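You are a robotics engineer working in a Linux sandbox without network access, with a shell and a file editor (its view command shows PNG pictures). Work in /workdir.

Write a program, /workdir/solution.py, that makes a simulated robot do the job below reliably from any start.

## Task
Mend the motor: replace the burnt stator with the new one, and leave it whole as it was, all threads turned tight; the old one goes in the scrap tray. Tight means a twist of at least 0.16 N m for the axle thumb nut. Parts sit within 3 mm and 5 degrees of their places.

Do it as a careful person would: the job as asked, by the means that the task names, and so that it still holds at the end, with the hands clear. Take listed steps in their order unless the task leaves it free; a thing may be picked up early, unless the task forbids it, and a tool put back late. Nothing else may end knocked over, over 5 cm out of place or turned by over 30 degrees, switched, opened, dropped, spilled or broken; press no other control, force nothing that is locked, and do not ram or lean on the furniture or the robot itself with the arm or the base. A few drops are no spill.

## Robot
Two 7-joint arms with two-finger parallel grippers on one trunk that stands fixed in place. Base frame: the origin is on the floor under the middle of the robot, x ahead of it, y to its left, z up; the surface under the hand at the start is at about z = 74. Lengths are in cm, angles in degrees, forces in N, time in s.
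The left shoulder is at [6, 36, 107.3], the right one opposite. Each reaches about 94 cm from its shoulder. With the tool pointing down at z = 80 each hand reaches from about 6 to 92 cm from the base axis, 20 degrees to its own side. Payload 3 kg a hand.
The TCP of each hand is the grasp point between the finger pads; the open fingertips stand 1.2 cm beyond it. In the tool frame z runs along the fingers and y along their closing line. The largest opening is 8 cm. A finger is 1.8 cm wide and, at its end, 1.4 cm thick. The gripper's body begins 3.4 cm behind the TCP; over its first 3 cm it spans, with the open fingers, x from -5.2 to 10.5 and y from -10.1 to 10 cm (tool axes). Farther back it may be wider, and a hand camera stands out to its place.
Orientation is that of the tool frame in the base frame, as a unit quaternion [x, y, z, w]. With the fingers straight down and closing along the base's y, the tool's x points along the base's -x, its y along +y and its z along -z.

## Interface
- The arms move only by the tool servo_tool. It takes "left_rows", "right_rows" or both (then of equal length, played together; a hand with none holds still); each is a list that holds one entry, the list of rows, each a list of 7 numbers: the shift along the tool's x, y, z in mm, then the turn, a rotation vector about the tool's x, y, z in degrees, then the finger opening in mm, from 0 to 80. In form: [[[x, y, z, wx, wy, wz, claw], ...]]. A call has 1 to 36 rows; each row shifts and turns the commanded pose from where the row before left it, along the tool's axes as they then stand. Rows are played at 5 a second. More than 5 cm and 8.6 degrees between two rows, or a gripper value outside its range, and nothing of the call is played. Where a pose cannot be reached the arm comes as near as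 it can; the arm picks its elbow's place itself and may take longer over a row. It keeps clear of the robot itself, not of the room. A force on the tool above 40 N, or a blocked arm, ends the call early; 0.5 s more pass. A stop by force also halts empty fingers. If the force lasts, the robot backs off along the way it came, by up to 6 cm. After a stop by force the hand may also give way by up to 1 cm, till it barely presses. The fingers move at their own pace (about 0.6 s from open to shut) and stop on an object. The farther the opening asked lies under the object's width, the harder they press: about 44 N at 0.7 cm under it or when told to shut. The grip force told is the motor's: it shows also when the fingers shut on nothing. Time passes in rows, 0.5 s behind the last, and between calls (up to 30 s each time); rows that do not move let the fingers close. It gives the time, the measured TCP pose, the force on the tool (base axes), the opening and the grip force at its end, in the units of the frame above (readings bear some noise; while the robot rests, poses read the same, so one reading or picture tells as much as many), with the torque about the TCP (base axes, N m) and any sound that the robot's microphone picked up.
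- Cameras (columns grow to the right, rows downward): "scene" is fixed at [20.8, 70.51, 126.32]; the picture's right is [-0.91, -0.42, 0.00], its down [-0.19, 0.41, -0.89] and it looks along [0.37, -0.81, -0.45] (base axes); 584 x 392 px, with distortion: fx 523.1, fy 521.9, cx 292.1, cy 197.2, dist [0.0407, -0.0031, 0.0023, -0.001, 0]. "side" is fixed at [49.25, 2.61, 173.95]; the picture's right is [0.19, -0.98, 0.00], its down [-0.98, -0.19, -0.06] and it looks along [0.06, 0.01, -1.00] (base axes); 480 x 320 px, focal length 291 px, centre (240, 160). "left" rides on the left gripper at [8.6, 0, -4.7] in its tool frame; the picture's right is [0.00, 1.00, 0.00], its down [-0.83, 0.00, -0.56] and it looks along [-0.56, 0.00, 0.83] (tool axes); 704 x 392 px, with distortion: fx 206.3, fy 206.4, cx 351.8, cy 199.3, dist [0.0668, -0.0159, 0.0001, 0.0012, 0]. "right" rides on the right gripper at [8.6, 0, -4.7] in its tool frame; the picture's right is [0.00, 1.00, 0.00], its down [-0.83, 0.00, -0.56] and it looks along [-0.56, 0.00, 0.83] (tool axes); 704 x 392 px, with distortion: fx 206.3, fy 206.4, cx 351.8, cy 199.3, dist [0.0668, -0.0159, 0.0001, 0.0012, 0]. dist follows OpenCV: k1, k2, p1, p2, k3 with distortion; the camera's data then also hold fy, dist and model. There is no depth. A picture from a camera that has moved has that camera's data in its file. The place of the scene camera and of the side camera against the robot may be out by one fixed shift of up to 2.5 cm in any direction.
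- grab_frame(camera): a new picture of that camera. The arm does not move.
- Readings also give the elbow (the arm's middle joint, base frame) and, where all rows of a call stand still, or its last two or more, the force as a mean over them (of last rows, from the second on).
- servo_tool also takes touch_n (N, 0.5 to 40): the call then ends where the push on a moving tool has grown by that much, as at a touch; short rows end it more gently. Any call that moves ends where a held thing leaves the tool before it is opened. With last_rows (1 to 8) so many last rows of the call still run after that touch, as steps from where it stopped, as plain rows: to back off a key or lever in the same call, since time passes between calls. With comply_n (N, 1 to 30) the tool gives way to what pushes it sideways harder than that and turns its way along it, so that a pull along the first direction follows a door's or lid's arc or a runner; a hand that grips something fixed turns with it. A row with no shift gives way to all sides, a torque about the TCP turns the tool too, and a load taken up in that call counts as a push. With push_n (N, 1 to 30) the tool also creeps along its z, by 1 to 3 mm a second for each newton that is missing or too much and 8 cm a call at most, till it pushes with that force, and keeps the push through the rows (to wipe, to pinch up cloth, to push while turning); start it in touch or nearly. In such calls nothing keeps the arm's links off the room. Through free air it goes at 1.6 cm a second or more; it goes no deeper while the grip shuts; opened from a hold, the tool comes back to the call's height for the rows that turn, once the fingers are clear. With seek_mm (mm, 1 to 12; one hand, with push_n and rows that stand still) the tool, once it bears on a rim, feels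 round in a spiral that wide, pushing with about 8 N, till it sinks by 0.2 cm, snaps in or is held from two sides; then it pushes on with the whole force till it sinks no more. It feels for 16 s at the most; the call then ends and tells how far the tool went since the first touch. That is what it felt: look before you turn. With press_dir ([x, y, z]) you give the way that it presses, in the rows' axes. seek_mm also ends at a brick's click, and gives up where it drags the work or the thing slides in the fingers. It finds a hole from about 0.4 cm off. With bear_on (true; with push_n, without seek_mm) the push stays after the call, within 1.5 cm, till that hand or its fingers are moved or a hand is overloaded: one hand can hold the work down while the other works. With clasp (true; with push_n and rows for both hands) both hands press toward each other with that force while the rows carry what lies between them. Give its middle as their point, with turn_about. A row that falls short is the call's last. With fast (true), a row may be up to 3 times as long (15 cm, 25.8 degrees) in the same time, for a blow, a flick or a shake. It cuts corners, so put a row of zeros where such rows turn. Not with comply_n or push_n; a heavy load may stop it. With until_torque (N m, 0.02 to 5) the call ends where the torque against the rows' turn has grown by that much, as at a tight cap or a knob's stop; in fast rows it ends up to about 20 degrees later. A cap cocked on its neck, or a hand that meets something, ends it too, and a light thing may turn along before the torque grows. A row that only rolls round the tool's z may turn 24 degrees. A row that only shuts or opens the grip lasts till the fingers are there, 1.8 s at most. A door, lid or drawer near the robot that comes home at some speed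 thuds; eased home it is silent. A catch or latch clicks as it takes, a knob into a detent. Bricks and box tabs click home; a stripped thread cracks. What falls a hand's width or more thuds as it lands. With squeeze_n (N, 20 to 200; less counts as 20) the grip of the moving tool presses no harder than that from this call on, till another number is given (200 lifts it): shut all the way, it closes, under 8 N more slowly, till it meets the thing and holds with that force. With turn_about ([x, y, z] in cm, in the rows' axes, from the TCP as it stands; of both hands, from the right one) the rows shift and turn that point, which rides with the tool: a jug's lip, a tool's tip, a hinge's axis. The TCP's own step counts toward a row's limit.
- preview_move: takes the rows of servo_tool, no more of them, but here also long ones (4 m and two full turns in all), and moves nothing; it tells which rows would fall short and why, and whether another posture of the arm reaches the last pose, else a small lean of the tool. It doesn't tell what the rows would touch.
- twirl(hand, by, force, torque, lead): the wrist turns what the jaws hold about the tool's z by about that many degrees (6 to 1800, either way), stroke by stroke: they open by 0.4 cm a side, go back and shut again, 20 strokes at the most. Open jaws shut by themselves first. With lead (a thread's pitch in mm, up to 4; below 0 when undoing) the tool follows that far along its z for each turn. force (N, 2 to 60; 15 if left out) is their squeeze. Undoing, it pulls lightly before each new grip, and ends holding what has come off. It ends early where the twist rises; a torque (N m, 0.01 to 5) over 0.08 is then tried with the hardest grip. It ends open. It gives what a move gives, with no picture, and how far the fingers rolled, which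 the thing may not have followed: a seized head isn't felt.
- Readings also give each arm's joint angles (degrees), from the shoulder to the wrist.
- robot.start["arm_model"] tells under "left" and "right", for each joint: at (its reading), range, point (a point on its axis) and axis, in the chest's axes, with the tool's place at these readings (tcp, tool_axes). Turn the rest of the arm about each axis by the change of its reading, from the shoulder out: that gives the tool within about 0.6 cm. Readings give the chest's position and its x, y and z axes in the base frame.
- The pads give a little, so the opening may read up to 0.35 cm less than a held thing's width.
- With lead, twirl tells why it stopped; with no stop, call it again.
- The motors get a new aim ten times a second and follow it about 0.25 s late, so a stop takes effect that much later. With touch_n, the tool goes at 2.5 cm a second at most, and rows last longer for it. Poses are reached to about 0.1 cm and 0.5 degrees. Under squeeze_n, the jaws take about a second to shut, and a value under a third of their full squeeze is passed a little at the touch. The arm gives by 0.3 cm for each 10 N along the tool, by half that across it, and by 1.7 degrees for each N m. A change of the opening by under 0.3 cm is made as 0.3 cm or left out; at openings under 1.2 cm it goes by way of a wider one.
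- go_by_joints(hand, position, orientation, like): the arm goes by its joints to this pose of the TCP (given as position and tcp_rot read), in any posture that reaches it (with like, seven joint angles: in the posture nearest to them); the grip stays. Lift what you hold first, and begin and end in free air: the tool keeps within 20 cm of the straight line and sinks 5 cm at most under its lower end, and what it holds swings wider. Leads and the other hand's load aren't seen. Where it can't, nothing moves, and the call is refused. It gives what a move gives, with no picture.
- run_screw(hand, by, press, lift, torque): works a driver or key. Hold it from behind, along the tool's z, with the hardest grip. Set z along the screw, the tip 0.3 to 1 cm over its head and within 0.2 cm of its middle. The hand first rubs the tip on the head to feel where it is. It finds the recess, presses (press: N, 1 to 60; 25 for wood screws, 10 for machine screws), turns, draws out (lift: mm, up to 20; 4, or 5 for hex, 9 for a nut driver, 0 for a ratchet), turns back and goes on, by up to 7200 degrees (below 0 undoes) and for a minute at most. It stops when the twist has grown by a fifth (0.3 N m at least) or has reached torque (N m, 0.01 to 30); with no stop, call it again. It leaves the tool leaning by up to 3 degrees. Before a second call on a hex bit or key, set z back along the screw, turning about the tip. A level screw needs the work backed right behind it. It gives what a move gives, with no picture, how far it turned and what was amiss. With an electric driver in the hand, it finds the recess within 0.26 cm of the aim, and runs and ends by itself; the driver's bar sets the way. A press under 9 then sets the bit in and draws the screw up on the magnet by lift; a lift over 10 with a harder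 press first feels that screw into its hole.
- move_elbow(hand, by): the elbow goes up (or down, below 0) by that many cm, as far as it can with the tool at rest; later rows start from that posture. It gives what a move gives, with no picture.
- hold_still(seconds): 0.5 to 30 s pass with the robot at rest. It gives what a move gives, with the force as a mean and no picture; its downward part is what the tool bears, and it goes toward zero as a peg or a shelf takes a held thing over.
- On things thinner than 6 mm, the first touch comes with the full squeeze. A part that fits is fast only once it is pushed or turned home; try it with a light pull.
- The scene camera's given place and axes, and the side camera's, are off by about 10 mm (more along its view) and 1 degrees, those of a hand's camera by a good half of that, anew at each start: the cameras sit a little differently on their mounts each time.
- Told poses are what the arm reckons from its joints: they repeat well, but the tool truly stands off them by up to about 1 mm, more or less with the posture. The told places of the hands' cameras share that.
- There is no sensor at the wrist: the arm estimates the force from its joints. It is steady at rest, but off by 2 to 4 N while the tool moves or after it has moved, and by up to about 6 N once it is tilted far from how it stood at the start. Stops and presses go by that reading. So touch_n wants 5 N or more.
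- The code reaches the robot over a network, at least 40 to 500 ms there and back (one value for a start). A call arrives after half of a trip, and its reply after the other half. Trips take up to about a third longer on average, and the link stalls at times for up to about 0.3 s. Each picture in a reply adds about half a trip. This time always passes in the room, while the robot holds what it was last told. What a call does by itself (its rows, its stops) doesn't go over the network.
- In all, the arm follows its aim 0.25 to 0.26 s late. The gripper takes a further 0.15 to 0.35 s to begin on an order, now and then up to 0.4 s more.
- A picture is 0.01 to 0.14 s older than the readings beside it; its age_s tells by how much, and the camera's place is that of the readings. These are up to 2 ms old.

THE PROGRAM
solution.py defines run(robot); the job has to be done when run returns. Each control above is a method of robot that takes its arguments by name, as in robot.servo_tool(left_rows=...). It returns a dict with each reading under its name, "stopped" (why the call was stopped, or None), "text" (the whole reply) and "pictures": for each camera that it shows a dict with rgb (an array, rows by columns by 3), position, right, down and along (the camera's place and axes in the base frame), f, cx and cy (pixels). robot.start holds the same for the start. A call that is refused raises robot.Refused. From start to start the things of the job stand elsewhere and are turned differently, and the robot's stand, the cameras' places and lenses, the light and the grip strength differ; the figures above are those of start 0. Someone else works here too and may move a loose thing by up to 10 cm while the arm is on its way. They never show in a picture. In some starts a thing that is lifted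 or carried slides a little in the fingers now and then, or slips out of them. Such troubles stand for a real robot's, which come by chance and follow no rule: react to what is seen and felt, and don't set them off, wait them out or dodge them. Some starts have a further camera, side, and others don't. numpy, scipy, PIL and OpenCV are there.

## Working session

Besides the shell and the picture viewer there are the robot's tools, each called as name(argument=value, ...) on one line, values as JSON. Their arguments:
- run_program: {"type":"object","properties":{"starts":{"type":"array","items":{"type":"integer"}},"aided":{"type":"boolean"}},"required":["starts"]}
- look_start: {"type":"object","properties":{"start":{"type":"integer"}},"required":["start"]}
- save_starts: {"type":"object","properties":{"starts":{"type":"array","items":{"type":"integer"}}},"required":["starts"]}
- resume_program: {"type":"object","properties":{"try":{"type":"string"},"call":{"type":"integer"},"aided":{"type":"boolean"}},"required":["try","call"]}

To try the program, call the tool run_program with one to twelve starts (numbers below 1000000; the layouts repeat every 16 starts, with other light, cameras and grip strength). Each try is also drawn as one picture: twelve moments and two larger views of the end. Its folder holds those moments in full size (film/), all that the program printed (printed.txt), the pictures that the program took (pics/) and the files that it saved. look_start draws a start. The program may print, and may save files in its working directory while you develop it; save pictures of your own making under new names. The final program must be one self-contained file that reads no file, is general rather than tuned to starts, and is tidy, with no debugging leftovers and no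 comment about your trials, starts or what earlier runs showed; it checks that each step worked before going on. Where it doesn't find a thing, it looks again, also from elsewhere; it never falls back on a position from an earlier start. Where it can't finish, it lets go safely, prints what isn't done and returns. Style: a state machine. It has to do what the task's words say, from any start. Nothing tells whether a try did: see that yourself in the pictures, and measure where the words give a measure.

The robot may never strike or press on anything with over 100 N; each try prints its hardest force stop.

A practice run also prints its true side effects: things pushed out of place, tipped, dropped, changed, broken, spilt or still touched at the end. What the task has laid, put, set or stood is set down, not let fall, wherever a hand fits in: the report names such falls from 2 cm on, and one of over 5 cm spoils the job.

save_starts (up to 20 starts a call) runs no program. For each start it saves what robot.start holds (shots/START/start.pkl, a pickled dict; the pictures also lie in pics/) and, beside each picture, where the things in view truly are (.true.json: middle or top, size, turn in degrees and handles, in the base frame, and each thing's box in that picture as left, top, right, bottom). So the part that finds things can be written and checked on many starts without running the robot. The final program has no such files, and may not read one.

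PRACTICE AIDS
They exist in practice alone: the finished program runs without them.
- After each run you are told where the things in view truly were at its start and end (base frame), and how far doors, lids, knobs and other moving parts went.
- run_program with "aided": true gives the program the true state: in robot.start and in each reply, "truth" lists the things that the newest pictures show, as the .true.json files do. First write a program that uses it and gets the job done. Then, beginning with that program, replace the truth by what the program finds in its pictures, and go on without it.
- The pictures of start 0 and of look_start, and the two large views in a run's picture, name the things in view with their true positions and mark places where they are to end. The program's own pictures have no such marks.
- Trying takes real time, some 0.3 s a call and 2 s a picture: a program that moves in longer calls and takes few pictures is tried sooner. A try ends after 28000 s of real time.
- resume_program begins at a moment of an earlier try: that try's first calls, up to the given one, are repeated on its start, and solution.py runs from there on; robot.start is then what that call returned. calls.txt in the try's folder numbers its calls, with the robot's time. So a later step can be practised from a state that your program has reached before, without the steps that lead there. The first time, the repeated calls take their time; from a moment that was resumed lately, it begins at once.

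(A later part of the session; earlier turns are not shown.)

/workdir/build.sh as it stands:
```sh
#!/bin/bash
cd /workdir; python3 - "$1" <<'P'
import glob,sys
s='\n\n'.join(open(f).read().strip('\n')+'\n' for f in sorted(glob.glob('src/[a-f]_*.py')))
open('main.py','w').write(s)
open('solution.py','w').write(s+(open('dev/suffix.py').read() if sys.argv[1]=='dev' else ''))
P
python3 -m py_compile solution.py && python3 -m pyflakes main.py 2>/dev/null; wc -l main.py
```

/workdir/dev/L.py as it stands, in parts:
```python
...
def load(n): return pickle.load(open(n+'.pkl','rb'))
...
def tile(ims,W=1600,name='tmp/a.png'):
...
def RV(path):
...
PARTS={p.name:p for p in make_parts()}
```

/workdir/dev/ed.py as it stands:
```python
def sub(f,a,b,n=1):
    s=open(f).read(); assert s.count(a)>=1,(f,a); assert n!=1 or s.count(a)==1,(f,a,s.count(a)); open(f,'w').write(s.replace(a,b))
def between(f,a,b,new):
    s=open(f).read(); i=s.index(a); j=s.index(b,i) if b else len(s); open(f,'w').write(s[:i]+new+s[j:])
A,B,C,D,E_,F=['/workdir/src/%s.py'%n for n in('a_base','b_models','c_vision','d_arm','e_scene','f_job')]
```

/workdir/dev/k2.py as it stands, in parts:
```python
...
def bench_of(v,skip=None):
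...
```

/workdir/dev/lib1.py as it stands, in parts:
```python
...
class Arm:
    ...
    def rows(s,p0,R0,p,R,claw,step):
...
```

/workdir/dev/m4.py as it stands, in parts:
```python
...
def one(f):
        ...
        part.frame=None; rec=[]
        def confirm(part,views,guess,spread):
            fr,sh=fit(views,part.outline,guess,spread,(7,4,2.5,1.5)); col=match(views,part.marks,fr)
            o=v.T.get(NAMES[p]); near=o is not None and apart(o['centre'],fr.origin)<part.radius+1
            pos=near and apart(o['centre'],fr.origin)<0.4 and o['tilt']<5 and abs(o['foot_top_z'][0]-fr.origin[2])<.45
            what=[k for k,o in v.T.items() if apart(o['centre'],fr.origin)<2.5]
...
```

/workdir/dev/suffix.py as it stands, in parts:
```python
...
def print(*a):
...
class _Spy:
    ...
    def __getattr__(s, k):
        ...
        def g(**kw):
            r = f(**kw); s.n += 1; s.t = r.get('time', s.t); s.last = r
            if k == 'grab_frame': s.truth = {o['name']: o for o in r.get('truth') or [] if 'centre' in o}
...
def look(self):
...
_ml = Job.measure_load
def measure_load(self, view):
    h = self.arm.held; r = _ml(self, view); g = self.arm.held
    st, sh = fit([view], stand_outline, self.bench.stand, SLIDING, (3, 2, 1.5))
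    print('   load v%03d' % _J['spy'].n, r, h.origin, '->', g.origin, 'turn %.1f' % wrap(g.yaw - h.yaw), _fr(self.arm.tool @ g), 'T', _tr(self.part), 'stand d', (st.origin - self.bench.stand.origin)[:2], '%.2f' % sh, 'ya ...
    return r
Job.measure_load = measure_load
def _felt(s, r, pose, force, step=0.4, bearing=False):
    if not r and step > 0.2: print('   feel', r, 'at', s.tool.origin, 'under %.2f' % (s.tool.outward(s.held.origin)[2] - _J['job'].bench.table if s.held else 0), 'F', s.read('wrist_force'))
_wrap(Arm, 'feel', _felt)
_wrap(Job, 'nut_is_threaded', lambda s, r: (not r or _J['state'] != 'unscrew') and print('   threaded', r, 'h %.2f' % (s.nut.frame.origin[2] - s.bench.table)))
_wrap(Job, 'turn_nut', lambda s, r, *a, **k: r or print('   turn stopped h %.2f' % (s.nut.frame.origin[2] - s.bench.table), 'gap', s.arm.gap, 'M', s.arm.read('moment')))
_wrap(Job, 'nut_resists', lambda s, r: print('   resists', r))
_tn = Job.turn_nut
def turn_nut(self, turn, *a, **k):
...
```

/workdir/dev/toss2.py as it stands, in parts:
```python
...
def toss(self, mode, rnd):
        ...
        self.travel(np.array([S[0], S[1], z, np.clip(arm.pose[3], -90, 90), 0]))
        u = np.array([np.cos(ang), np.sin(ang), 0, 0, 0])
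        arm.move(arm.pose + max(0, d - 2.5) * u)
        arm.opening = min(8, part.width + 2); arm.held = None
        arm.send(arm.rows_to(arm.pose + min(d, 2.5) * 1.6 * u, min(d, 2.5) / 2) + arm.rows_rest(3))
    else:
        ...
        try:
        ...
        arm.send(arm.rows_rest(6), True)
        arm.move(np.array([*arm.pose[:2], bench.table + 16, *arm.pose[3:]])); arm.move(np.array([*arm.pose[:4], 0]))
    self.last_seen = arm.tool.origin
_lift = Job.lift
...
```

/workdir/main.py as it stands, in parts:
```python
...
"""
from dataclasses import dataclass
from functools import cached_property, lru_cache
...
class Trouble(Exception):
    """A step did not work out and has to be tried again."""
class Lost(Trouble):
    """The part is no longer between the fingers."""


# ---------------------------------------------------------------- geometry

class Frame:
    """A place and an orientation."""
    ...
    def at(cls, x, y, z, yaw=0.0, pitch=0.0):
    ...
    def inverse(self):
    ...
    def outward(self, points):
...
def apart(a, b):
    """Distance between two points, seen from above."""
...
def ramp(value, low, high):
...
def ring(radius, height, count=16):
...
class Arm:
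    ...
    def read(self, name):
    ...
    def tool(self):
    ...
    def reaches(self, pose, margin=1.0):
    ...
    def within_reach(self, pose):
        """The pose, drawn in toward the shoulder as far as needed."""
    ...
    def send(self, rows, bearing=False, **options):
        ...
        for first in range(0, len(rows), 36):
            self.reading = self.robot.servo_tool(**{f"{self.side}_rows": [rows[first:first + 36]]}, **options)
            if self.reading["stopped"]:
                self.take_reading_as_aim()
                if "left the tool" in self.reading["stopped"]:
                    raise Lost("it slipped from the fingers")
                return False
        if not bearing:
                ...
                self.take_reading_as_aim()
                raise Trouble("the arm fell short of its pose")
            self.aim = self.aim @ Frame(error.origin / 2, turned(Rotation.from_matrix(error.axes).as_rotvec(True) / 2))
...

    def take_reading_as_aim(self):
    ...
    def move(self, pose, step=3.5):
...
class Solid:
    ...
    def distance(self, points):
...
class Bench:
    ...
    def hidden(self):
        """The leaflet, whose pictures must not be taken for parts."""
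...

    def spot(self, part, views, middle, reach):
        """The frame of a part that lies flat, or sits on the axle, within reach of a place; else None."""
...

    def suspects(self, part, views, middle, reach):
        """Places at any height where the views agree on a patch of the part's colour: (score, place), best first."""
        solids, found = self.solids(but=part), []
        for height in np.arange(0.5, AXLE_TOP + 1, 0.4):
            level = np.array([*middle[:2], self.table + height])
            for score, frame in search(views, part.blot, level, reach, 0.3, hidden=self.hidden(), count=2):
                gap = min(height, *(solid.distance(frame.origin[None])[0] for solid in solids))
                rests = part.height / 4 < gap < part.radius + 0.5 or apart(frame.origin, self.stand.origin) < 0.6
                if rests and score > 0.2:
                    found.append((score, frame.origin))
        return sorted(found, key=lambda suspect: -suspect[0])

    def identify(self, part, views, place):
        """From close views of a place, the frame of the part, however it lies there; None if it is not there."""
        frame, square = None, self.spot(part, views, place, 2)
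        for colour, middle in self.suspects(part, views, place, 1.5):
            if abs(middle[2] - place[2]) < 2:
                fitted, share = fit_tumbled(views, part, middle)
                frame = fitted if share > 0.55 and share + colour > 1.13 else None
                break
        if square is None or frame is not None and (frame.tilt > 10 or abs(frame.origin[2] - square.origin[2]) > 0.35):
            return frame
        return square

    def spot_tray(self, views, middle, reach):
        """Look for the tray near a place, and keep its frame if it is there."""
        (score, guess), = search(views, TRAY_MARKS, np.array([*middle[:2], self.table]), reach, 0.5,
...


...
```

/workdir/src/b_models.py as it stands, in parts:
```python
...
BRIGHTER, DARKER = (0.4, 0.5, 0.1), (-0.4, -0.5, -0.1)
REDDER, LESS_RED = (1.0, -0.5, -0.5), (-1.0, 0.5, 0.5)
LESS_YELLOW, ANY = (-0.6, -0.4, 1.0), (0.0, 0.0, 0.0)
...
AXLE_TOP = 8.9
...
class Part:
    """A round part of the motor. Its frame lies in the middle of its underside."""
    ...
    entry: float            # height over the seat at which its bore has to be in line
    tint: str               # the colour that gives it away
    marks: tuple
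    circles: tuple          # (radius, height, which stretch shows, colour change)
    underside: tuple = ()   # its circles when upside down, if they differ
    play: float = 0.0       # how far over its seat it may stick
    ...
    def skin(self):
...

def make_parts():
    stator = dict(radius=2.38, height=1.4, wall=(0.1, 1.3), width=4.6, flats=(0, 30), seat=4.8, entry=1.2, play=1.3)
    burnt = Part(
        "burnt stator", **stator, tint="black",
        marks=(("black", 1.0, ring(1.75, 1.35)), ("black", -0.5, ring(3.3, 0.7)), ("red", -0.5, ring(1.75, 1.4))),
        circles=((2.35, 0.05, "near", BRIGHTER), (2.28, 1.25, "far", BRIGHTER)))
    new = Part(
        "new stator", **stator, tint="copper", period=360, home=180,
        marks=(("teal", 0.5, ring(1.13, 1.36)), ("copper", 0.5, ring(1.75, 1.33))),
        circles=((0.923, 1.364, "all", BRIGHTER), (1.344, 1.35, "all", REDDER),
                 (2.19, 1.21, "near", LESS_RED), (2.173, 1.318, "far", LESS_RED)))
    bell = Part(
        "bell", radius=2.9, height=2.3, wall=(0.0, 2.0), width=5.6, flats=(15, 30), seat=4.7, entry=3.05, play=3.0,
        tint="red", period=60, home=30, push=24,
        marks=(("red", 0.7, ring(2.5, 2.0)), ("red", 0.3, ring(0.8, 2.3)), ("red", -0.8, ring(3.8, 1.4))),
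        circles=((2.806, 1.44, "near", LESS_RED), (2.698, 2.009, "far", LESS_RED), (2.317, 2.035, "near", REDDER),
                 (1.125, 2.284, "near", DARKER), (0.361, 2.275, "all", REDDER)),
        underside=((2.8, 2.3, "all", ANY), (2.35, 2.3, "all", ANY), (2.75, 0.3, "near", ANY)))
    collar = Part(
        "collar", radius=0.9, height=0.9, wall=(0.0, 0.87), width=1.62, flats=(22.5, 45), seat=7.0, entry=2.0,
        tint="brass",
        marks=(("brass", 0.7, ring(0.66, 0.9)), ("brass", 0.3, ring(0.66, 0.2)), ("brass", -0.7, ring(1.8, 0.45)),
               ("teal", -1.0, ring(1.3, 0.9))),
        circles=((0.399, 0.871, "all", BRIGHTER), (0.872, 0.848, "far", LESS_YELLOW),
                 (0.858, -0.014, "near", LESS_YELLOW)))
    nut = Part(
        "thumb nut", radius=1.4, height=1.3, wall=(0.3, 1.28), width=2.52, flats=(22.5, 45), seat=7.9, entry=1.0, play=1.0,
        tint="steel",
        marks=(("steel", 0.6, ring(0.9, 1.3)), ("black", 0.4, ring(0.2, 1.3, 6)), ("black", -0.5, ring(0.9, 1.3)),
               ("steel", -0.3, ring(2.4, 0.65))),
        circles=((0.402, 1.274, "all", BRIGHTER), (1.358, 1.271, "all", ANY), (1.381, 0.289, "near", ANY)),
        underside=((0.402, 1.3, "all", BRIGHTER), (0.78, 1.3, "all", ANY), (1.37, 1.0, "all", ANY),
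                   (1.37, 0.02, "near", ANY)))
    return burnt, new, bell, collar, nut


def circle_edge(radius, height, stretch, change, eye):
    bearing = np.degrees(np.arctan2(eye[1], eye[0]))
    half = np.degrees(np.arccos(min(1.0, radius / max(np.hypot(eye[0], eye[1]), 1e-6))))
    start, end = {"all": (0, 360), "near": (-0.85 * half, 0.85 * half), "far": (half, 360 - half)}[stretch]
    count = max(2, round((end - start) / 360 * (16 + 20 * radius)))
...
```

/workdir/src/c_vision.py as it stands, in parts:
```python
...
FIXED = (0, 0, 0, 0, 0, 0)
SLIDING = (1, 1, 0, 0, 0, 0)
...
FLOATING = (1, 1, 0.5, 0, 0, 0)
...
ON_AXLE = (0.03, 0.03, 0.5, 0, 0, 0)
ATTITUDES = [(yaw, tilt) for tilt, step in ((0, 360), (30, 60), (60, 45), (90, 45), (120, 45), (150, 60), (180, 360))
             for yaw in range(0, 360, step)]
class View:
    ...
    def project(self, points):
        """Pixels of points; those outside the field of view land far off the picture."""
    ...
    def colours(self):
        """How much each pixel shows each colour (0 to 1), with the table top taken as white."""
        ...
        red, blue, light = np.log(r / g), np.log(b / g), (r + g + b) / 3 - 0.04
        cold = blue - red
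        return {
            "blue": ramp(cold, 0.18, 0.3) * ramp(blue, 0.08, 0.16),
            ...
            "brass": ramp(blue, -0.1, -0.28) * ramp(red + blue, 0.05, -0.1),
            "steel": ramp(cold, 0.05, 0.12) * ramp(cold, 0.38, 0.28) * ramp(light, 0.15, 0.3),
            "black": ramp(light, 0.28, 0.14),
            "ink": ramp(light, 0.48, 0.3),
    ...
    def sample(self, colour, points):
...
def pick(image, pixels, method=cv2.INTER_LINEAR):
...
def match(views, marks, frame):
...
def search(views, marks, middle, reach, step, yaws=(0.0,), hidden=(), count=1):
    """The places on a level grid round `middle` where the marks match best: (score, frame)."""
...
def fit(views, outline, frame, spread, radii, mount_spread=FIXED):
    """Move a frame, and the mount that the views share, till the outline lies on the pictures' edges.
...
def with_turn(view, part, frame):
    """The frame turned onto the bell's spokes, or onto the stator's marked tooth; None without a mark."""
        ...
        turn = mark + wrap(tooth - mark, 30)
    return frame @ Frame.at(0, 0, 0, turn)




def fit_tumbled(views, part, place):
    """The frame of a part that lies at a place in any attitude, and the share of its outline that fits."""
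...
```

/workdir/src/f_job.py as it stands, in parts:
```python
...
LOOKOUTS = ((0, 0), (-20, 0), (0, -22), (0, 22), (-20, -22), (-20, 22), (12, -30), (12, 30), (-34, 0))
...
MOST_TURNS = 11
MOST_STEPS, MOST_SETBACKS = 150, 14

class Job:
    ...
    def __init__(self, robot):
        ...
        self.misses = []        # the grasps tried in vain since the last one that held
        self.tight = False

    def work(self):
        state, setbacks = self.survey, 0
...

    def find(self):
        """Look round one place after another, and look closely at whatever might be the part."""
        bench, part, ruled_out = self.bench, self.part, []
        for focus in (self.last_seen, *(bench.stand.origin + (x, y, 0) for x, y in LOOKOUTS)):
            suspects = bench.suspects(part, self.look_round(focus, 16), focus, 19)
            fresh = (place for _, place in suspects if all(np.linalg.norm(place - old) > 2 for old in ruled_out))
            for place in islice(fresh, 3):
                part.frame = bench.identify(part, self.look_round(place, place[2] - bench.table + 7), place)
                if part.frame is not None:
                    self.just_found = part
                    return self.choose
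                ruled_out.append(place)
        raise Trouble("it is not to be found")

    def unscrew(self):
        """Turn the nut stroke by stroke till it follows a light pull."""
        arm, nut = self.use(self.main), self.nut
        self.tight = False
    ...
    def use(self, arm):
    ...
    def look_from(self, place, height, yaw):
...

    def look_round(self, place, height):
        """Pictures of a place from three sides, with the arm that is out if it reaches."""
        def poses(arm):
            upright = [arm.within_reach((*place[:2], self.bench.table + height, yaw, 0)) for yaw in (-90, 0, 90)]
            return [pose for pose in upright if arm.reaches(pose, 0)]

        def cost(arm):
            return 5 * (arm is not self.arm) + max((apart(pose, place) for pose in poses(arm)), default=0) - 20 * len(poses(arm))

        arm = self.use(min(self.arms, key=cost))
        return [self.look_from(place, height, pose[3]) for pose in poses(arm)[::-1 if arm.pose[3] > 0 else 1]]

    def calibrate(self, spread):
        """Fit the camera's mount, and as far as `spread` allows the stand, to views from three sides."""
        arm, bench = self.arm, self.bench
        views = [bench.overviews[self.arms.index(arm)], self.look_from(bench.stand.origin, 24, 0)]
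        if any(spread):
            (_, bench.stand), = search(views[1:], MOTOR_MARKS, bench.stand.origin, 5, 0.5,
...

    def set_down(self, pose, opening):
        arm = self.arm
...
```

View /workdir/tmp/a.png

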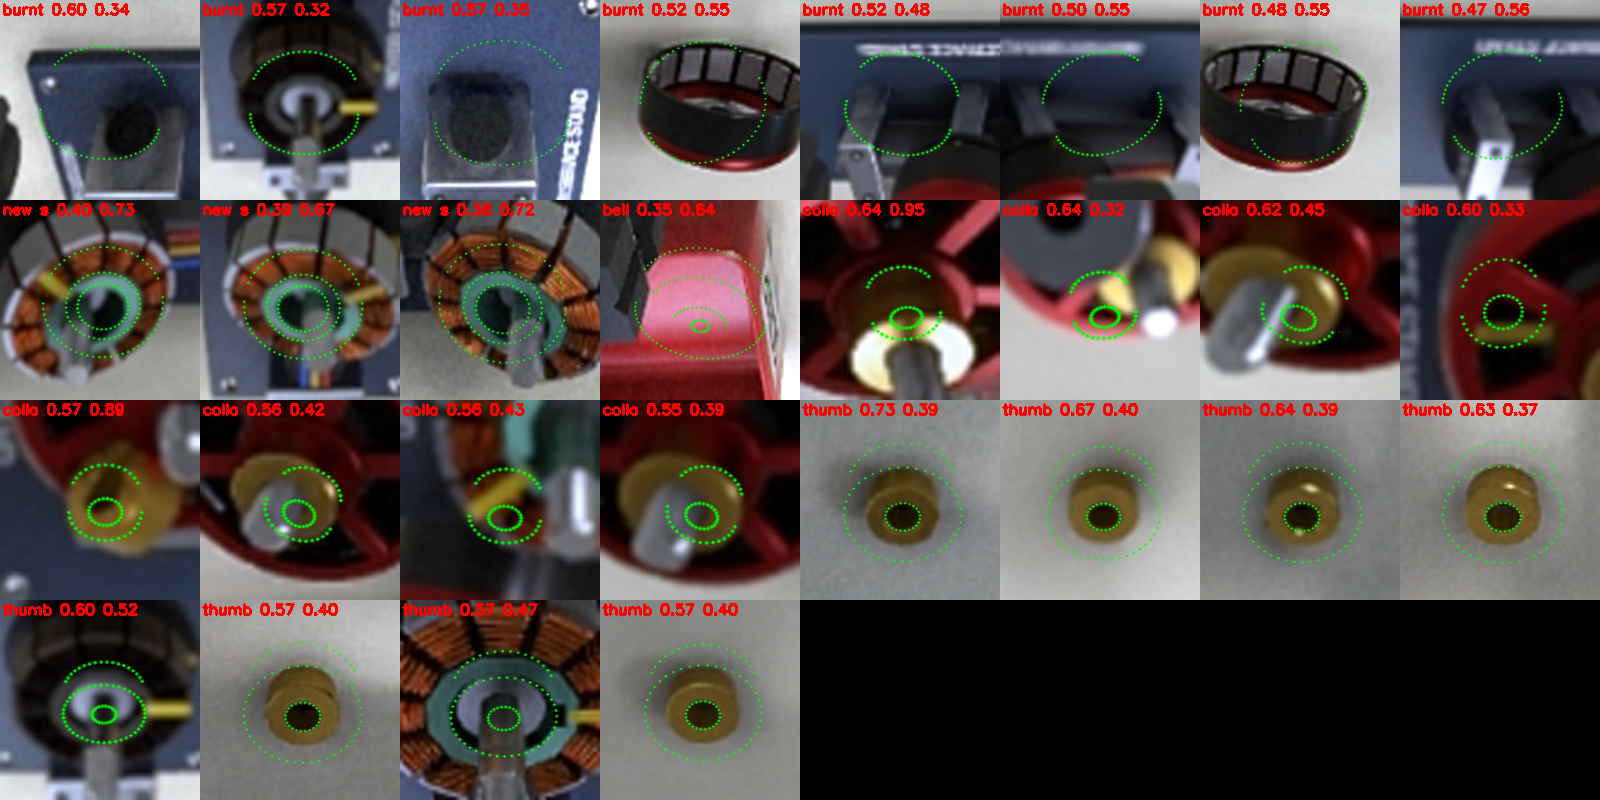

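```bash
cd /workdir; cp -r src tmp/src_023; python3 - <<'E'
exec(open('dev/ed.py').read())
# colours
sub(C,'''        cold = blue - red
''','''        cold, shine = blue - red, ramp(light, 1.15, 1.25)
''')
sub(C,'''            "steel": ramp(cold, 0.05, 0.12) * ramp(cold, 0.38, 0.28) * ramp(light, 0.15, 0.3),
''','''            "steel": np.maximum(ramp(cold, 0.05, 0.12) * ramp(cold, 0.38, 0.28) * ramp(light, 0.15, 0.3), shine),
            "shine": shine,
''')
sub(C,'''    return frame @ Frame.at(0, 0, 0, turn)




''','''    return frame @ Frame.at(0, 0, 0, turn)


''')
between(B,'def make_parts():','def circle_edge','''def make_parts():
    stator = dict(radius=2.38, height=1.4, wall=(0.1, 1.3), width=4.6, flats=(0, 30), seat=4.8, entry=1.2, play=1.3)
    burnt = Part(
        "burnt stator", **stator,
        tint="black", least_tint=0.55, least_share=0.4,
        marks=(("black", 1.0, ring(1.75, 1.35)), ("black", -0.5, ring(3.3, 0.7)), ("red", -0.5, ring(1.75, 1.4)),
               ("teal", -0.7, ring(1.13, 1.36))),
        circles=((2.35, 0.05, "near", BRIGHTER), (2.28, 1.25, "far", BRIGHTER)))
    new = Part(
        "new stator", **stator, period=360, home=180,
        tint="copper", least_tint=0.2, least_share=0.58,
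        marks=(("teal", 0.5, ring(1.13, 1.36)), ("copper", 0.5, ring(1.75, 1.33))),
        circles=((0.923, 1.364, "all", BRIGHTER), (1.344, 1.35, "all", REDDER),
                 (2.19, 1.21, "near", LESS_RED), (2.173, 1.318, "far", LESS_RED)))
    bell = Part(
        "bell", radius=2.9, height=2.3, wall=(0.0, 2.0), width=5.6, flats=(15, 30), seat=4.7, entry=3.05, play=3.0,
        period=60, home=30, push=24,
        tint="red", least_tint=0.2, least_share=0.47,
        marks=(("red", 0.7, ring(2.5, 2.0)), ("red", 0.3, ring(0.8, 2.3)), ("red", -0.8, ring(3.8, 1.4))),
        circles=((2.806, 1.44, "near", LESS_RED), (2.698, 2.009, "far", LESS_RED), (2.317, 2.035, "near", REDDER),
                 (1.125, 2.284, "near", DARKER), (0.361, 2.275, "all", REDDER)),
        underside=((2.8, 2.3, "all", ANY), (2.35, 2.3, "all", ANY), (2.75, 0.3, "near", ANY)))
    collar = Part(
        "collar", radius=0.9, height=0.9, wall=(0.0, 0.87), width=1.62, flats=(22.5, 45), seat=7.0, entry=2.0,
        tint="brass", least_tint=0.55, least_share=0.62,
        marks=(("brass", 0.7, ring(0.66, 0.9)), ("shine", 0.5, ring(0.66, 0.9)), ("brass", 0.3, ring(0.66, 0.2)),
               ("brass", -0.7, ring(1.8, 0.45)), ("teal", -1.0, ring(1.3, 0.9))),
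        circles=((0.399, 0.871, "all", BRIGHTER), (0.872, 0.848, "far", LESS_YELLOW),
                 (0.858, -0.014, "near", LESS_YELLOW)))
    nut = Part(
        "thumb nut", radius=1.4, height=1.3, wall=(0.3, 1.28), width=2.52, flats=(22.5, 45), seat=7.9, entry=1.0,
        play=1.0,
        tint="steel", least_tint=0.45, least_share=0.65,
        marks=(("steel", 0.6, ring(0.9, 1.3)), ("black", 0.4, ring(0.2, 1.3, 6)), ("black", -0.5, ring(0.9, 1.3)),
               ("steel", -0.3, ring(2.4, 0.65))),
        circles=((0.402, 1.274, "all", BRIGHTER), (1.358, 1.271, "all", ANY), (1.381, 0.289, "near", ANY)),
        underside=((0.402, 1.3, "all", BRIGHTER), (0.78, 1.3, "all", ANY), (1.37, 1.0, "all", ANY),
                   (1.37, 0.02, "near", ANY)))
    return burnt, new, bell, collar, nut


''')
sub(B,'''    tint: str               # the colour that gives it away
''','''    tint: str               # the colour that gives it away
    least_tint: float       # how much of that colour, and
    least_share: float      # how much of its outline a picture has to show
''')
between(E_,'    def confirm(','    def spot(','''    def can_lie(self, part, frame):
        """Whether a part can lie so: on the axle, or not inside anything else."""
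        points = frame.outward(part.skin())
        middle = points.mean(axis=0, keepdims=True)
        if apart(middle[0], self.stand.origin) < 0.8 and middle[0, 2] > self.table + part.seat:
            return True
        return all(solid.distance(points).min() > -0.85 and solid.distance(middle)[0] > 0
                   for solid in self.solids(but=part))

    def confirm(self, part, views, guess, spread):
        """Lay a part's outline on the pictures near a guess: (how sure, its frame), or (0, None)."""
        frame, share = fit(views, part.outline, guess, spread, CLOSING_IN)
        colour = match(views, part.marks, frame)
        likely = (share > part.least_share or spread is FIXED) and colour > 0.42 and self.can_lie(part, frame)
        frame = with_turn(views[0], part, frame) if likely else None
        return (0.0, None) if frame is None else (share + colour, frame)

''')
sub(C,'''ATTITUDES =''','''CLOSING_IN = (7, 4, 2.5, 1.5)               # how far round an outline its edges are sought, in pixels
ATTITUDES =''')
between(E_,'    def suspects(','    def spot_tray(','''    def suspects(self, part, views, middle, reach):
        """Places at any height where the views agree on a patch of the part's colour: (score, place), best first."""
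        solids, found = self.solids(but=part), []
        for height in np.arange(0.5, AXLE_TOP + 1, 0.4):
            level = np.array([*middle[:2], self.table + height])
            for score, frame in search(views, part.blot, level, reach, 0.3, hidden=self.hidden(), count=2):
                gap = min(height, *(solid.distance(frame.origin[None])[0] for solid in solids))
                rests = part.height / 4 < gap < part.radius + 0.5 or apart(frame.origin, self.stand.origin) < 0.6
                if rests and score > 0.2:
                    found.append((score, frame.origin))
        return sorted(found, key=lambda suspect: apart(suspect[1], middle) / 150 - suspect[0])

    def identify(self, part, views, place):
        """From close views of a place, the frame of the part, however it lies there; None if it is not there."""
        square = self.spot(part, views, place, 2)
        patches = [middle for tint, middle in self.suspects(part, views, place, 1.5)
                   if tint > part.least_tint and abs(middle[2] - place[2]) < 2]
        if not patches:
            return square
        frame, share = fit_tumbled(views, part, patches[0])
        if share < max(part.least_share, 0.45) or not self.can_lie(part, frame):
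            return square
        agrees = square is not None and frame.tilt < 10 and abs(frame.origin[2] - square.origin[2]) < 0.35
        return square if agrees else frame

''')
between(F,'    def measure_load(','    def set_down(','''    def measure_load(self, view):
        """Find how the part sits in the fingers; False if it does not sit square."""
        arm, part = self.arm, self.part
        guess = arm.tool @ arm.held
        frame, share = fit([view], part.outline, guess, FLOATING, CLOSING_IN)
        if abs(frame.origin[2] - guess.origin[2]) < 0.15:
            frame, share = fit([view], part.outline, guess, SLIDING, CLOSING_IN)
        frame = with_turn(view, part, frame) if share > 0.4 else None
        if frame is not None:
            arm.held = arm.tool.inverse() @ frame
        return frame is not None

''')
# search
between(F,'    def find(self):','    def unscrew(','''    def find(self):
        """Look round one place after another, and look closely at whatever might be the part."""
        bench, part, ruled_out = self.bench, self.part, []
        for focus in (self.last_seen, *(bench.stand.origin + (x, y, 0) for x, y in LOOKOUTS)):
            suspects = bench.suspects(part, self.look_round(focus, 16), focus, 19)
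            fresh = (place for _, place in suspects if all(np.linalg.norm(place - old) > 2 for old in ruled_out))
            for place in islice(fresh, 3):
                part.frame = bench.identify(part, self.look_round(place, place[2] - bench.table + 7), place)
                if part.frame is not None:
                    self.just_found = part
                    return self.choose
                ruled_out.append(place)
        print(f"The {part.name} is not to be found.")
        self.vain_searches += 1
        return self.find if self.vain_searches < MOST_SEARCHES else self.give_up

''')
sub(F,'MOST_STEPS, MOST_SETBACKS = 150, 14','MOST_STEPS, MOST_SETBACKS, MOST_SEARCHES = 150, 14, 2')
sub(F,'''        self.tight = False

    def work''','''        self.vain_searches = 0
        self.tight = False

    def work''')
between(F,'    def look_round(','    def calibrate(','''    def look_round(self, place, height):
        """Pictures from three sides of a place, or of the nearest one in reach; by the arm that is out, if it can."""
        def poses(arm):
            nearest = [arm.within_reach((*place[:2], self.bench.table + height, yaw, 0)) for yaw in (-90, 0, 90)]
            return [pose for pose in nearest if arm.reaches(pose, 0)]

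        def cost(arm):
            short = max((apart(pose, place) for pose in poses(arm)), default=0)
            return 5 * (arm is not self.arm) + short - 20 * len(poses(arm))

        arm, views = self.use(min(self.arms, key=cost)), []
        for pose in poses(arm)[::-1 if arm.pose[3] > 0 else 1]:
            with suppress(OutOfReach):
                views.append(self.look_from(place, height, pose[3]))
        return views or [arm.look()]

''')
sub(A,'from dataclasses import','from contextlib import suppress\nfrom dataclasses import')
sub(A,'''    """The part is no longer between the fingers."""
''','''    """The part is no longer between the fingers."""


class OutOfReach(Trouble):
    """The arm fell short of a pose."""
''')
sub(D,'raise Trouble("the arm fell short of its pose")','raise OutOfReach("the arm fell short of its pose")')
sub(D,'''            self.reading = self.robot.servo_tool(**{f"{self.side}_rows": [rows[first:first + 36]]}, **options)
''','''            try:
                self.reading = self.robot.servo_tool(**{f"{self.side}_rows": [rows[first:first + 36]]}, **options)
            except self.robot.Refused:
                self.take_reading_as_aim()
                raise
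''')
E
grep -n "Lost" src/*.py; ./build.sh dev; OMP_NUM_THREADS=1 python3 - <<'E'
exec(open('dev/L.py').read())
import random
fs=[f for f in glob.glob('runs/0[12]*/v*.pkl') if int(f.split('/v')[-1][:-4])<400 and f[5:8] in('018','022','023')]
random.seed(1); random.shuffle(fs); r=[]
for f in fs[:500]:
    v=RV(f); r.append((float(v.colours['shine'][20:300,100:600].mean()),f))
r.sort(); print(np.percentile([x[0] for x in r],(50,90,97,99,100))); 
tile([cv2.resize(np.hstack([RV(f).rgb[...,::-1],np.dstack([RV(f).colours['shine']*255]*3).astype(np.uint8)]),None,fx=.55,fy=.55) for _,f in r[-60::10]+r[-2:]])
E
```

```text
src/a_base.py:20:class Lost(Trouble):
src/d_arm.py:171:                    raise Lost("it slipped from the fingers")
1600 main.py
[0.   0.09 0.13 0.19 0.3 ]
```

View /workdir/tmp/a.png

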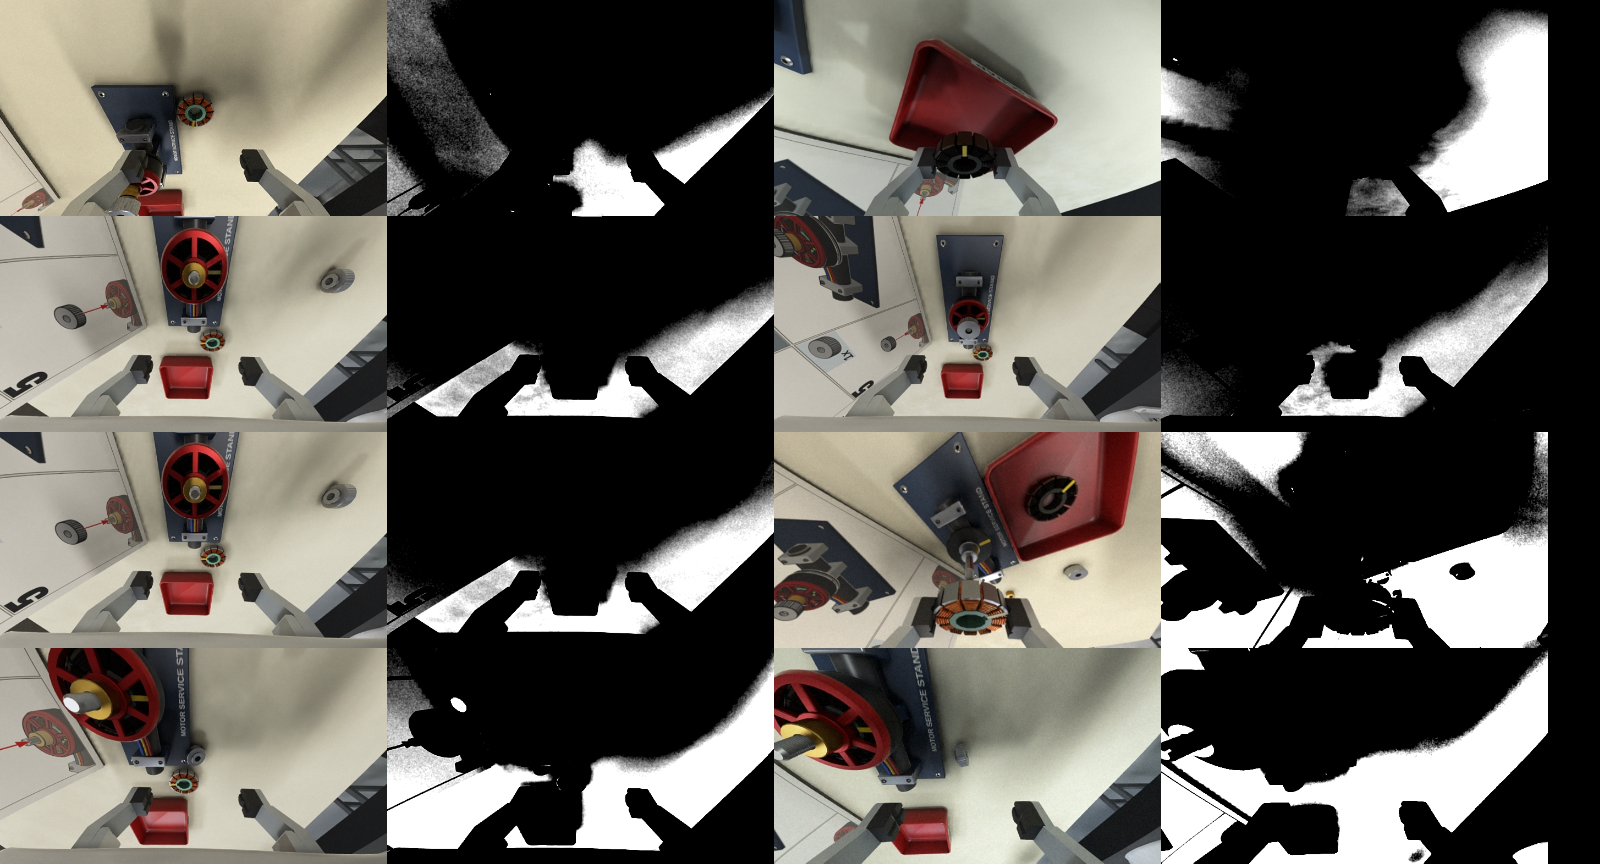

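```bash
cd /workdir; OMP_NUM_THREADS=1 python3 - <<'E'
exec(open('dev/L.py').read())
import random
R=pickle.load(open('tmp/glare.pkl','rb'))
for x in sorted([x for x in R if x[0] in('collar','thumb nut') and x[4]>1.05],key=lambda x:-x[4])[:12]:
    v=RV(x[6]); part=PARTS[x[0]]; f=Frame.at(*x[7]); px=v.project(f.outward(part.marks[0][2])); raw=pick(v.rgb.astype(np.float32),px[None])[0]
    print(x[0],x[6][5:],'%.2f'%x[4],raw.max(0),np.median(raw,0),'img max',v.rgb.reshape(-1,3).max(0),'match %.2f'%match([v],part.marks,f),[round(float(v.sample(c,f.outward(q)).mean()),2) for c,w,q in part.marks])
fs=[f for f in glob.glob('runs/0[12]*/v*.pkl') if int(f.split('/v')[-1][:-4])<400 and f[5:8] in('018','022','023')]
random.seed(1); random.shuffle(fs); r=[]
for f in fs[:400]:
    v=RV(f); s=v.colours['shine']; g=v.rgb[...,1]; L=v.colours['light']
    th=L-cv2.morphologyEx(L,cv2.MORPH_OPEN,np.ones((41,41),np.uint8))
    r.append([float((s*m)[20:300,100:600].mean()) for m in (1,g>215,g>230,g>240,th>.15)])
print(np.percentile(r,(50,90,97,99,100),axis=0).T*100)
E
```

```text
thumb nut 018_start42/v240.pkl 1.48 [232.17 231.58 228.61] [178.5  176.58 173.91] img max [255 255 242] match 0.84 [1.0, 0.85, 0.0, 0.35]
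collar 023_start23/v267.pkl 1.34 [227.78 222.41 224.54] [225.34 218.84 198.31] img max [229 224 227] match 0.80 [0.32, 0.74, 0.72, 0.01, 0.0]
collar 023_start23/v246.pkl 1.32 [250.94 245.03 246.53] [247.41 237.62 212.87] img max [252 246 248] match 0.81 [0.34, 0.7, 0.76, 0.0, 0.0]
thumb nut 018_start42/v089.pkl 1.29 [255. 255. 255.] [235.   232.76 232.46] img max [255 255 255] match 0.99 [1.0, 0.96, 0.0, 0.0]
thumb nut 018_start42/v245.pkl 1.28 [244.23 245.32 251.65] [154.92 154.92 165.57] img max [255 255 255] match 0.77 [1.0, 0.87, 0.0, 0.57]
thumb nut 018_start42/v236.pkl 1.26 [254.88 254.62 253.99] [212.17 211.73 211.64] img max [255 255 255] match 1.00 [1.0, 1.0, 0.0, 0.0]
collar 023_start23/v288.pkl 1.26 [255. 255. 255.] [255.   254.76 237.21] img max [255 255 255] match 0.78 [0.32, 0.68, 0.73, 0.01, 0.0]
collar 018_start13/v214.pkl 1.23 [244.72 247.69 207.02] [242.58 237.88 178.4 ] img max [254 253 255] match 0.83 [0.37, 0.71, 0.72, 0.0, 0.0]
thumb nut 018_start6/v298.pkl 1.22 [193.44 209.   222.12] [155.63 171.19 185.4 ] img max [227 232 233] match 0.75 [1.0, 0.49, 0.0, 0.14]
collar 018_start53/v204.pkl 1.17 [255.   255.   252.73] [254.69 253.26 163.42] img max [255 255 255] match 0.94 [0.61, 0.51, 0.87, 0.0, 0.0]
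collar 018_start6/v231.pkl 1.17 [243.97 231.96 156.43] [227.61 209.19 130.23] img max [255 255 255] match 1.15 [1.0, 0.32, 0.98, 0.0, 0.0]
collar 018_start13/v236.pkl 1.16 [238.62 236.94 188.69] [232.52 218.68 147.93] img max [245 247 249] match 0.87 [0.69, 0.29, 0.78, 0.0, 0.0]
[[ 0.07  9.02 12.8  19.2  30.33]
 [ 0.    1.91  8.84 11.58 14.02]
 [ 0.    0.14  3.65  7.63 12.36]
 [ 0.    0.04  0.32  3.59  9.52]
 [ 0.01  0.51  1.72  2.96  4.31]]
```

```bash
cd /workdir; python3 - <<'E'
exec(open('dev/ed.py').read())
sub(C,'''        cold, shine = blue - red, ramp(light, 1.15, 1.25)
''','''        cold = blue - red
        shine = ramp(light, 1.12, 1.2) * (cv2.morphologyEx(light, cv2.MORPH_TOPHAT, np.ones((41, 41), np.uint8)) > 0.15)
''')
sub(A,'''class Lost(Trouble):
    """The part is no longer between the fingers."""


''','')
sub(D,'raise Lost(','raise Trouble(')
sub('dev/toss2.py','raise Lost(','raise Trouble(')
sub('dev/toss2.py','min(d, 2.5) / 2)','max(min(d, 2.5) / 2, 0.3))')
sub('dev/toss2.py',"        u = np.array","        arm.move(np.array([*arm.pose[:4], 0]))\n        u = np.array")
sub('dev/suffix.py',"            r = f(**kw); s.n += 1;","            if s.n > 1000: raise SystemExit('call cap')\n            r = f(**kw); s.n += 1;")
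E
./build.sh dev
cat > dev/m7.py <<'E'
exec(open('dev/k2.py').read().split(chr(10)+"if __name__")[0])
from multiprocessing import Pool
cv2.setNumThreads(1)
C=pickle.load(open('tmp/id.pkl','rb'))
def one(c):
    r,n,p,at,fs,T,pos=c; vs=[RV(f) for f in fs]; b,P=bench_of(vs[0],p); part=P[p]
    f=b.identify(part,vs,at)
    if f is None: return 'MISS %s %d %s T%s'%(r,n,p,T) if pos else None
    mid=f.outward(part.skin()).mean(0)
    if not pos: return 'FALSE %s %d %s %s t%.0f'%(r,n,p,mid,f.tilt)
    if apart(mid,T[0])>.45 or min(abs(f.tilt-T[3]),abs(180-f.tilt-T[3]) if p in('collar','burnt stator') else 99)>15: return 'OFF %s %d %s %s t%.0f T%s'%(r,n,p,mid,f.tilt,T)
if __name__=='__main__':
    R=Pool(2).map(one,C,2); print(len(R),sum(c[-1] for c in C)); print(*[r for r in R if r],sep='\n')
E
time OMP_NUM_THREADS=1 timeout 570 python3 dev/m7.py
```

```text
1597 main.py
132 75
MISS 023_start19 1394 bell T([46.7, -26.5], 72.9, -91.0, 90)
real	2m3.558s
user	3m56.922s
sys	0m3.306s
```

```bash
cd /workdir; ./build.sh dev; cat dev/toss2.py >> solution.py
```

```text
1597 main.py
```

run_program(starts=[19,36,8,12,6,10,21,31], aided=true)

```text
start 19: the program ran to its end; ended at 599 s after 343 calls; force stops 0; side effects: none; picture: runs/024_start19/film.png
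truly, at the start (base frame, cm): new stator middle [70.8, -28.1, 74.7], turned 105.0 degrees; brass collar middle [65.5, -11.0, 81.5], turned -90.0 degrees; motor bell middle [65.5, -11.0, 79.9], turned -90.0 degrees; axle thumb nut middle [65.5, -11.0, 82.6], turned -90.0 degrees; burnt stator middle [65.5, -11.0, 79.5], turned -90.0 degrees; scrap tray top [67.0, 13.0, 74.4], turned -90.0 degrees; scrap tray middle [67.0, 13.0, 75.5], turned -90.0 degrees
truly, at the end (base frame, cm): new stator middle [65.5, -11.0, 79.5], turned -90.0 degrees; brass collar middle [65.5, -11.0, 81.5], turned 93.0 degrees; motor bell middle [65.5, -11.0, 79.9], turned -91.0 degrees; axle thumb nut middle [65.5, -11.0, 82.6], turned -82.0 degrees; burnt stator middle [67.3, 13.2, 75.1], turned -106.0 degrees; scrap tray top [67.1, 13.3, 74.4], turned -91.0 degrees
END calls 343 t 599 cpu 20

start 36: the program ran to its end; ended at 696 s after 379 calls; force stops 0; side effects: none; picture: runs/024_start36/film.png
truly, at the start (base frame, cm): new stator middle [62.0, 1.8, 74.7], turned 91.0 degrees; brass collar middle [65.5, -11.0, 81.5], turned -90.0 degrees; motor bell middle [65.5, -11.0, 79.9], turned -90.0 degrees; axle thumb nut middle [65.5, -11.0, 82.6], turned -90.0 degrees; burnt stator middle [65.5, -11.0, 79.5], turned -90.0 degrees; scrap tray top [67.0, 13.0, 74.4], turned -90.0 degrees; scrap tray middle [67.0, 13.0, 75.5], turned -90.0 degrees; leaflet middle [84.2, -21.7, 87.3], turned -88.0 degrees
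truly, at the end (base frame, cm): new stator middle [65.5, -11.0, 79.5], turned -90.0 degrees; brass collar middle [65.5, -11.0, 81.5], turned -90.0 degrees; motor bell middle [65.5, -11.0, 79.9], turned -89.0 degrees; axle thumb nut middle [65.5, -11.0, 82.6], turned 98.0 degrees; burnt stator middle [67.3, 12.8, 75.1], turned -120.0 degrees; scrap tray top [67.0, 13.0, 74.4], turned -90.0 degrees
END calls 379 t 696 cpu 30

start 8: the program ran to its end; ended at 1049 s after 493 calls; force stops 0; side effects: none; picture: runs/024_start8/film.png
truly, at the start (base frame, cm): new stator middle [83.8, -2.7, 74.7], turned -94.0 degrees; brass collar middle [75.5, -1.0, 81.5], turned -90.0 degrees; motor bell middle [75.5, -1.0, 79.9], turned -90.0 degrees; axle thumb nut middle [75.5, -1.0, 82.6], turned -90.0 degrees; burnt stator middle [75.5, -1.0, 79.5], turned -90.0 degrees; scrap tray top [77.0, 23.0, 74.4], turned -90.0 degrees; scrap tray middle [77.0, 23.0, 75.5], turned -90.0 degrees
truly, at the end (base frame, cm): new stator middle [75.5, -1.0, 79.5], turned -90.0 degrees; brass collar middle [75.5, -1.0, 81.5], turned 0.0 degrees; motor bell middle [75.5, -1.0, 79.9], turned 89.0 degrees; axle thumb nut middle [75.5, -1.0, 82.6], turned -79.0 degrees; burnt stator middle [77.5, 23.0, 75.1], turned -61.0 degrees; scrap tray top [77.0, 23.0, 74.4], turned -90.0 degrees
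END calls 491 t 1049 cpu 37

start 12: the program ran to its end; ended at 744 s after 406 calls; force stops 0; side effects: none; picture: runs/024_start12/film.png
truly, at the start (base frame, cm): new stator middle [62.4, -28.9, 74.7], turned -126.0 degrees; brass collar middle [80.5, -11.0, 81.5], turned -90.0 degrees; motor bell middle [80.5, -11.0, 79.9], turned -90.0 degrees; axle thumb nut middle [80.5, -11.0, 82.6], turned -90.0 degrees; burnt stator middle [80.5, -11.0, 79.5], turned -90.0 degrees; scrap tray top [82.0, 13.0, 74.4], turned -90.0 degrees; leaflet middle [96.4, -20.4, 87.3], turned -93.0 degrees; scrap tray middle [82.0, 13.0, 75.5], turned -90.0 degrees
truly, at the end (base frame, cm): new stator middle [80.5, -11.0, 79.5], turned -88.0 degrees; brass collar middle [80.5, -11.0, 81.5], turned 157.0 degrees; motor bell middle [80.5, -11.0, 79.9], turned -89.0 degrees; axle thumb nut middle [80.5, -11.0, 82.6], turned -82.0 degrees; burnt stator middle [80.4, 12.8, 75.1], turned -89.0 degrees; scrap tray top [82.0, 13.0, 74.4], turned -90.0 degrees
END calls 405 t 744 cpu 26

start 6: the program ran to its end; ended at 744 s after 377 calls; force stops 0; side effects: none; picture: runs/024_start6/film.png
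truly, at the start (base frame, cm): new stator middle [86.0, -23.6, 74.7], turned 30.0 degrees; brass collar middle [75.5, -6.0, 81.5], turned -90.0 degrees; motor bell middle [75.5, -6.0, 79.9], turned -90.0 degrees; axle thumb nut middle [75.5, -6.0, 82.6], turned -90.0 degrees; burnt stator middle [75.5, -6.0, 79.5], turned -90.0 degrees; scrap tray top [77.0, 18.0, 74.4], turned -90.0 degrees; scrap tray middle [77.0, 18.0, 75.5], turned -90.0 degrees
truly, at the end (base frame, cm): new stator middle [75.5, -6.0, 79.5], turned -91.0 degrees; brass collar middle [75.5, -6.0, 81.5], turned -114.0 degrees; motor bell middle [75.5, -6.0, 79.9], turned -151.0 degrees; axle thumb nut middle [75.5, -6.0, 82.6], turned -82.0 degrees; burnt stator middle [77.9, 19.0, 75.1], turned -98.0 degrees; scrap tray top [77.0, 18.0, 74.4], turned -90.0 degrees
END calls 377 t 744 cpu 29

start 10: the program ran to its end; ended at 1060 s after 474 calls; force stops 0; side effects: none; picture: runs/024_start10/film.png
truly, at the start (base frame, cm): new stator middle [66.3, -18.0, 74.7], turned 164.0 degrees; brass collar middle [75.5, 4.0, 81.5], turned -90.0 degrees; motor bell middle [75.5, 4.0, 79.9], turned -90.0 degrees; axle thumb nut middle [75.5, 4.0, 82.6], turned -90.0 degrees; burnt stator middle [75.5, 4.0, 79.5], turned -90.0 degrees; scrap tray top [65.4, 4.5, 74.4], turned 89.0 degrees; scrap tray middle [65.4, 4.5, 75.5], turned 89.0 degrees
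truly, at the end (base frame, cm): new stator middle [67.0, 7.2, 76.1], turned -86.0 degrees; brass collar middle [75.5, 21.9, 74.4], turned -143.0 degrees; motor bell middle [55.5, -12.1, 75.1], turned -105.0 degrees; axle thumb nut middle [63.6, 20.0, 74.6], turned -157.0 degrees; burnt stator middle [65.4, 4.5, 75.1], turned -61.0 degrees; scrap tray top [65.4, 4.5, 74.4], turned 89.0 degrees
NOT DONE:
END calls 474 t 1060 cpu 243

start 21: the program ran to its end; ended at 996 s after 542 calls; force stops 0; side effects: none; picture: runs/024_start21/film.png
truly, at the start (base frame, cm): new stator middle [55.6, -14.8, 74.7], turned 10.0 degrees; brass collar middle [70.5, -1.0, 81.5], turned -90.0 degrees; motor bell middle [70.5, -1.0, 79.9], turned -90.0 degrees; axle thumb nut middle [70.5, -1.0, 82.6], turned -90.0 degrees; burnt stator middle [70.5, -1.0, 79.5], turned -90.0 degrees; scrap tray top [72.0, 23.0, 74.4], turned -90.0 degrees; scrap tray middle [72.0, 23.0, 75.5], turned -90.0 degrees
truly, at the end (base frame, cm): new stator middle [70.5, -1.0, 79.5], turned -92.0 degrees; brass collar middle [70.5, -1.0, 81.5], turned -160.0 degrees; motor bell middle [70.5, -1.0, 79.9], turned 144.0 degrees; axle thumb nut middle [70.5, -1.0, 82.6], turned 28.0 degrees; burnt stator middle [72.9, 22.8, 75.1], turned 116.0 degrees; scrap tray top [72.2, 23.0, 74.4], turned -90.0 degrees
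END calls 542 t 996 cpu 62

start 31: the program ran to its end; ended at 899 s after 518 calls; force stops 0; side effects: none; picture: runs/024_start31/film.png
truly, at the start (base frame, cm): new stator middle [70.4, -36.4, 74.7], turned 102.0 degrees; brass collar middle [75.5, -11.0, 81.5], turned -90.0 degrees; motor bell middle [75.5, -11.0, 79.9], turned -90.0 degrees; axle thumb nut middle [75.5, -11.0, 82.6], turned -90.0 degrees; burnt stator middle [75.5, -11.0, 79.5], turned -90.0 degrees; scrap tray top [77.0, 13.0, 74.4], turned -90.0 degrees; scrap tray middle [77.0, 13.0, 75.5], turned -90.0 degrees
truly, at the end (base frame, cm): new stator middle [75.5, -11.0, 79.5], turned -90.0 degrees; brass collar middle [75.5, -11.0, 81.5], turned -112.0 degrees; motor bell middle [75.5, -11.0, 79.9], turned 150.0 degrees; axle thumb nut middle [75.5, -11.0, 82.6], turned 54.0 degrees; burnt stator middle [77.7, 13.0, 75.1], turned 180.0 degrees; scrap tray top [77.0, 13.0, 74.4], turned -90.0 degrees
END calls 518 t 899 cpu 43
```

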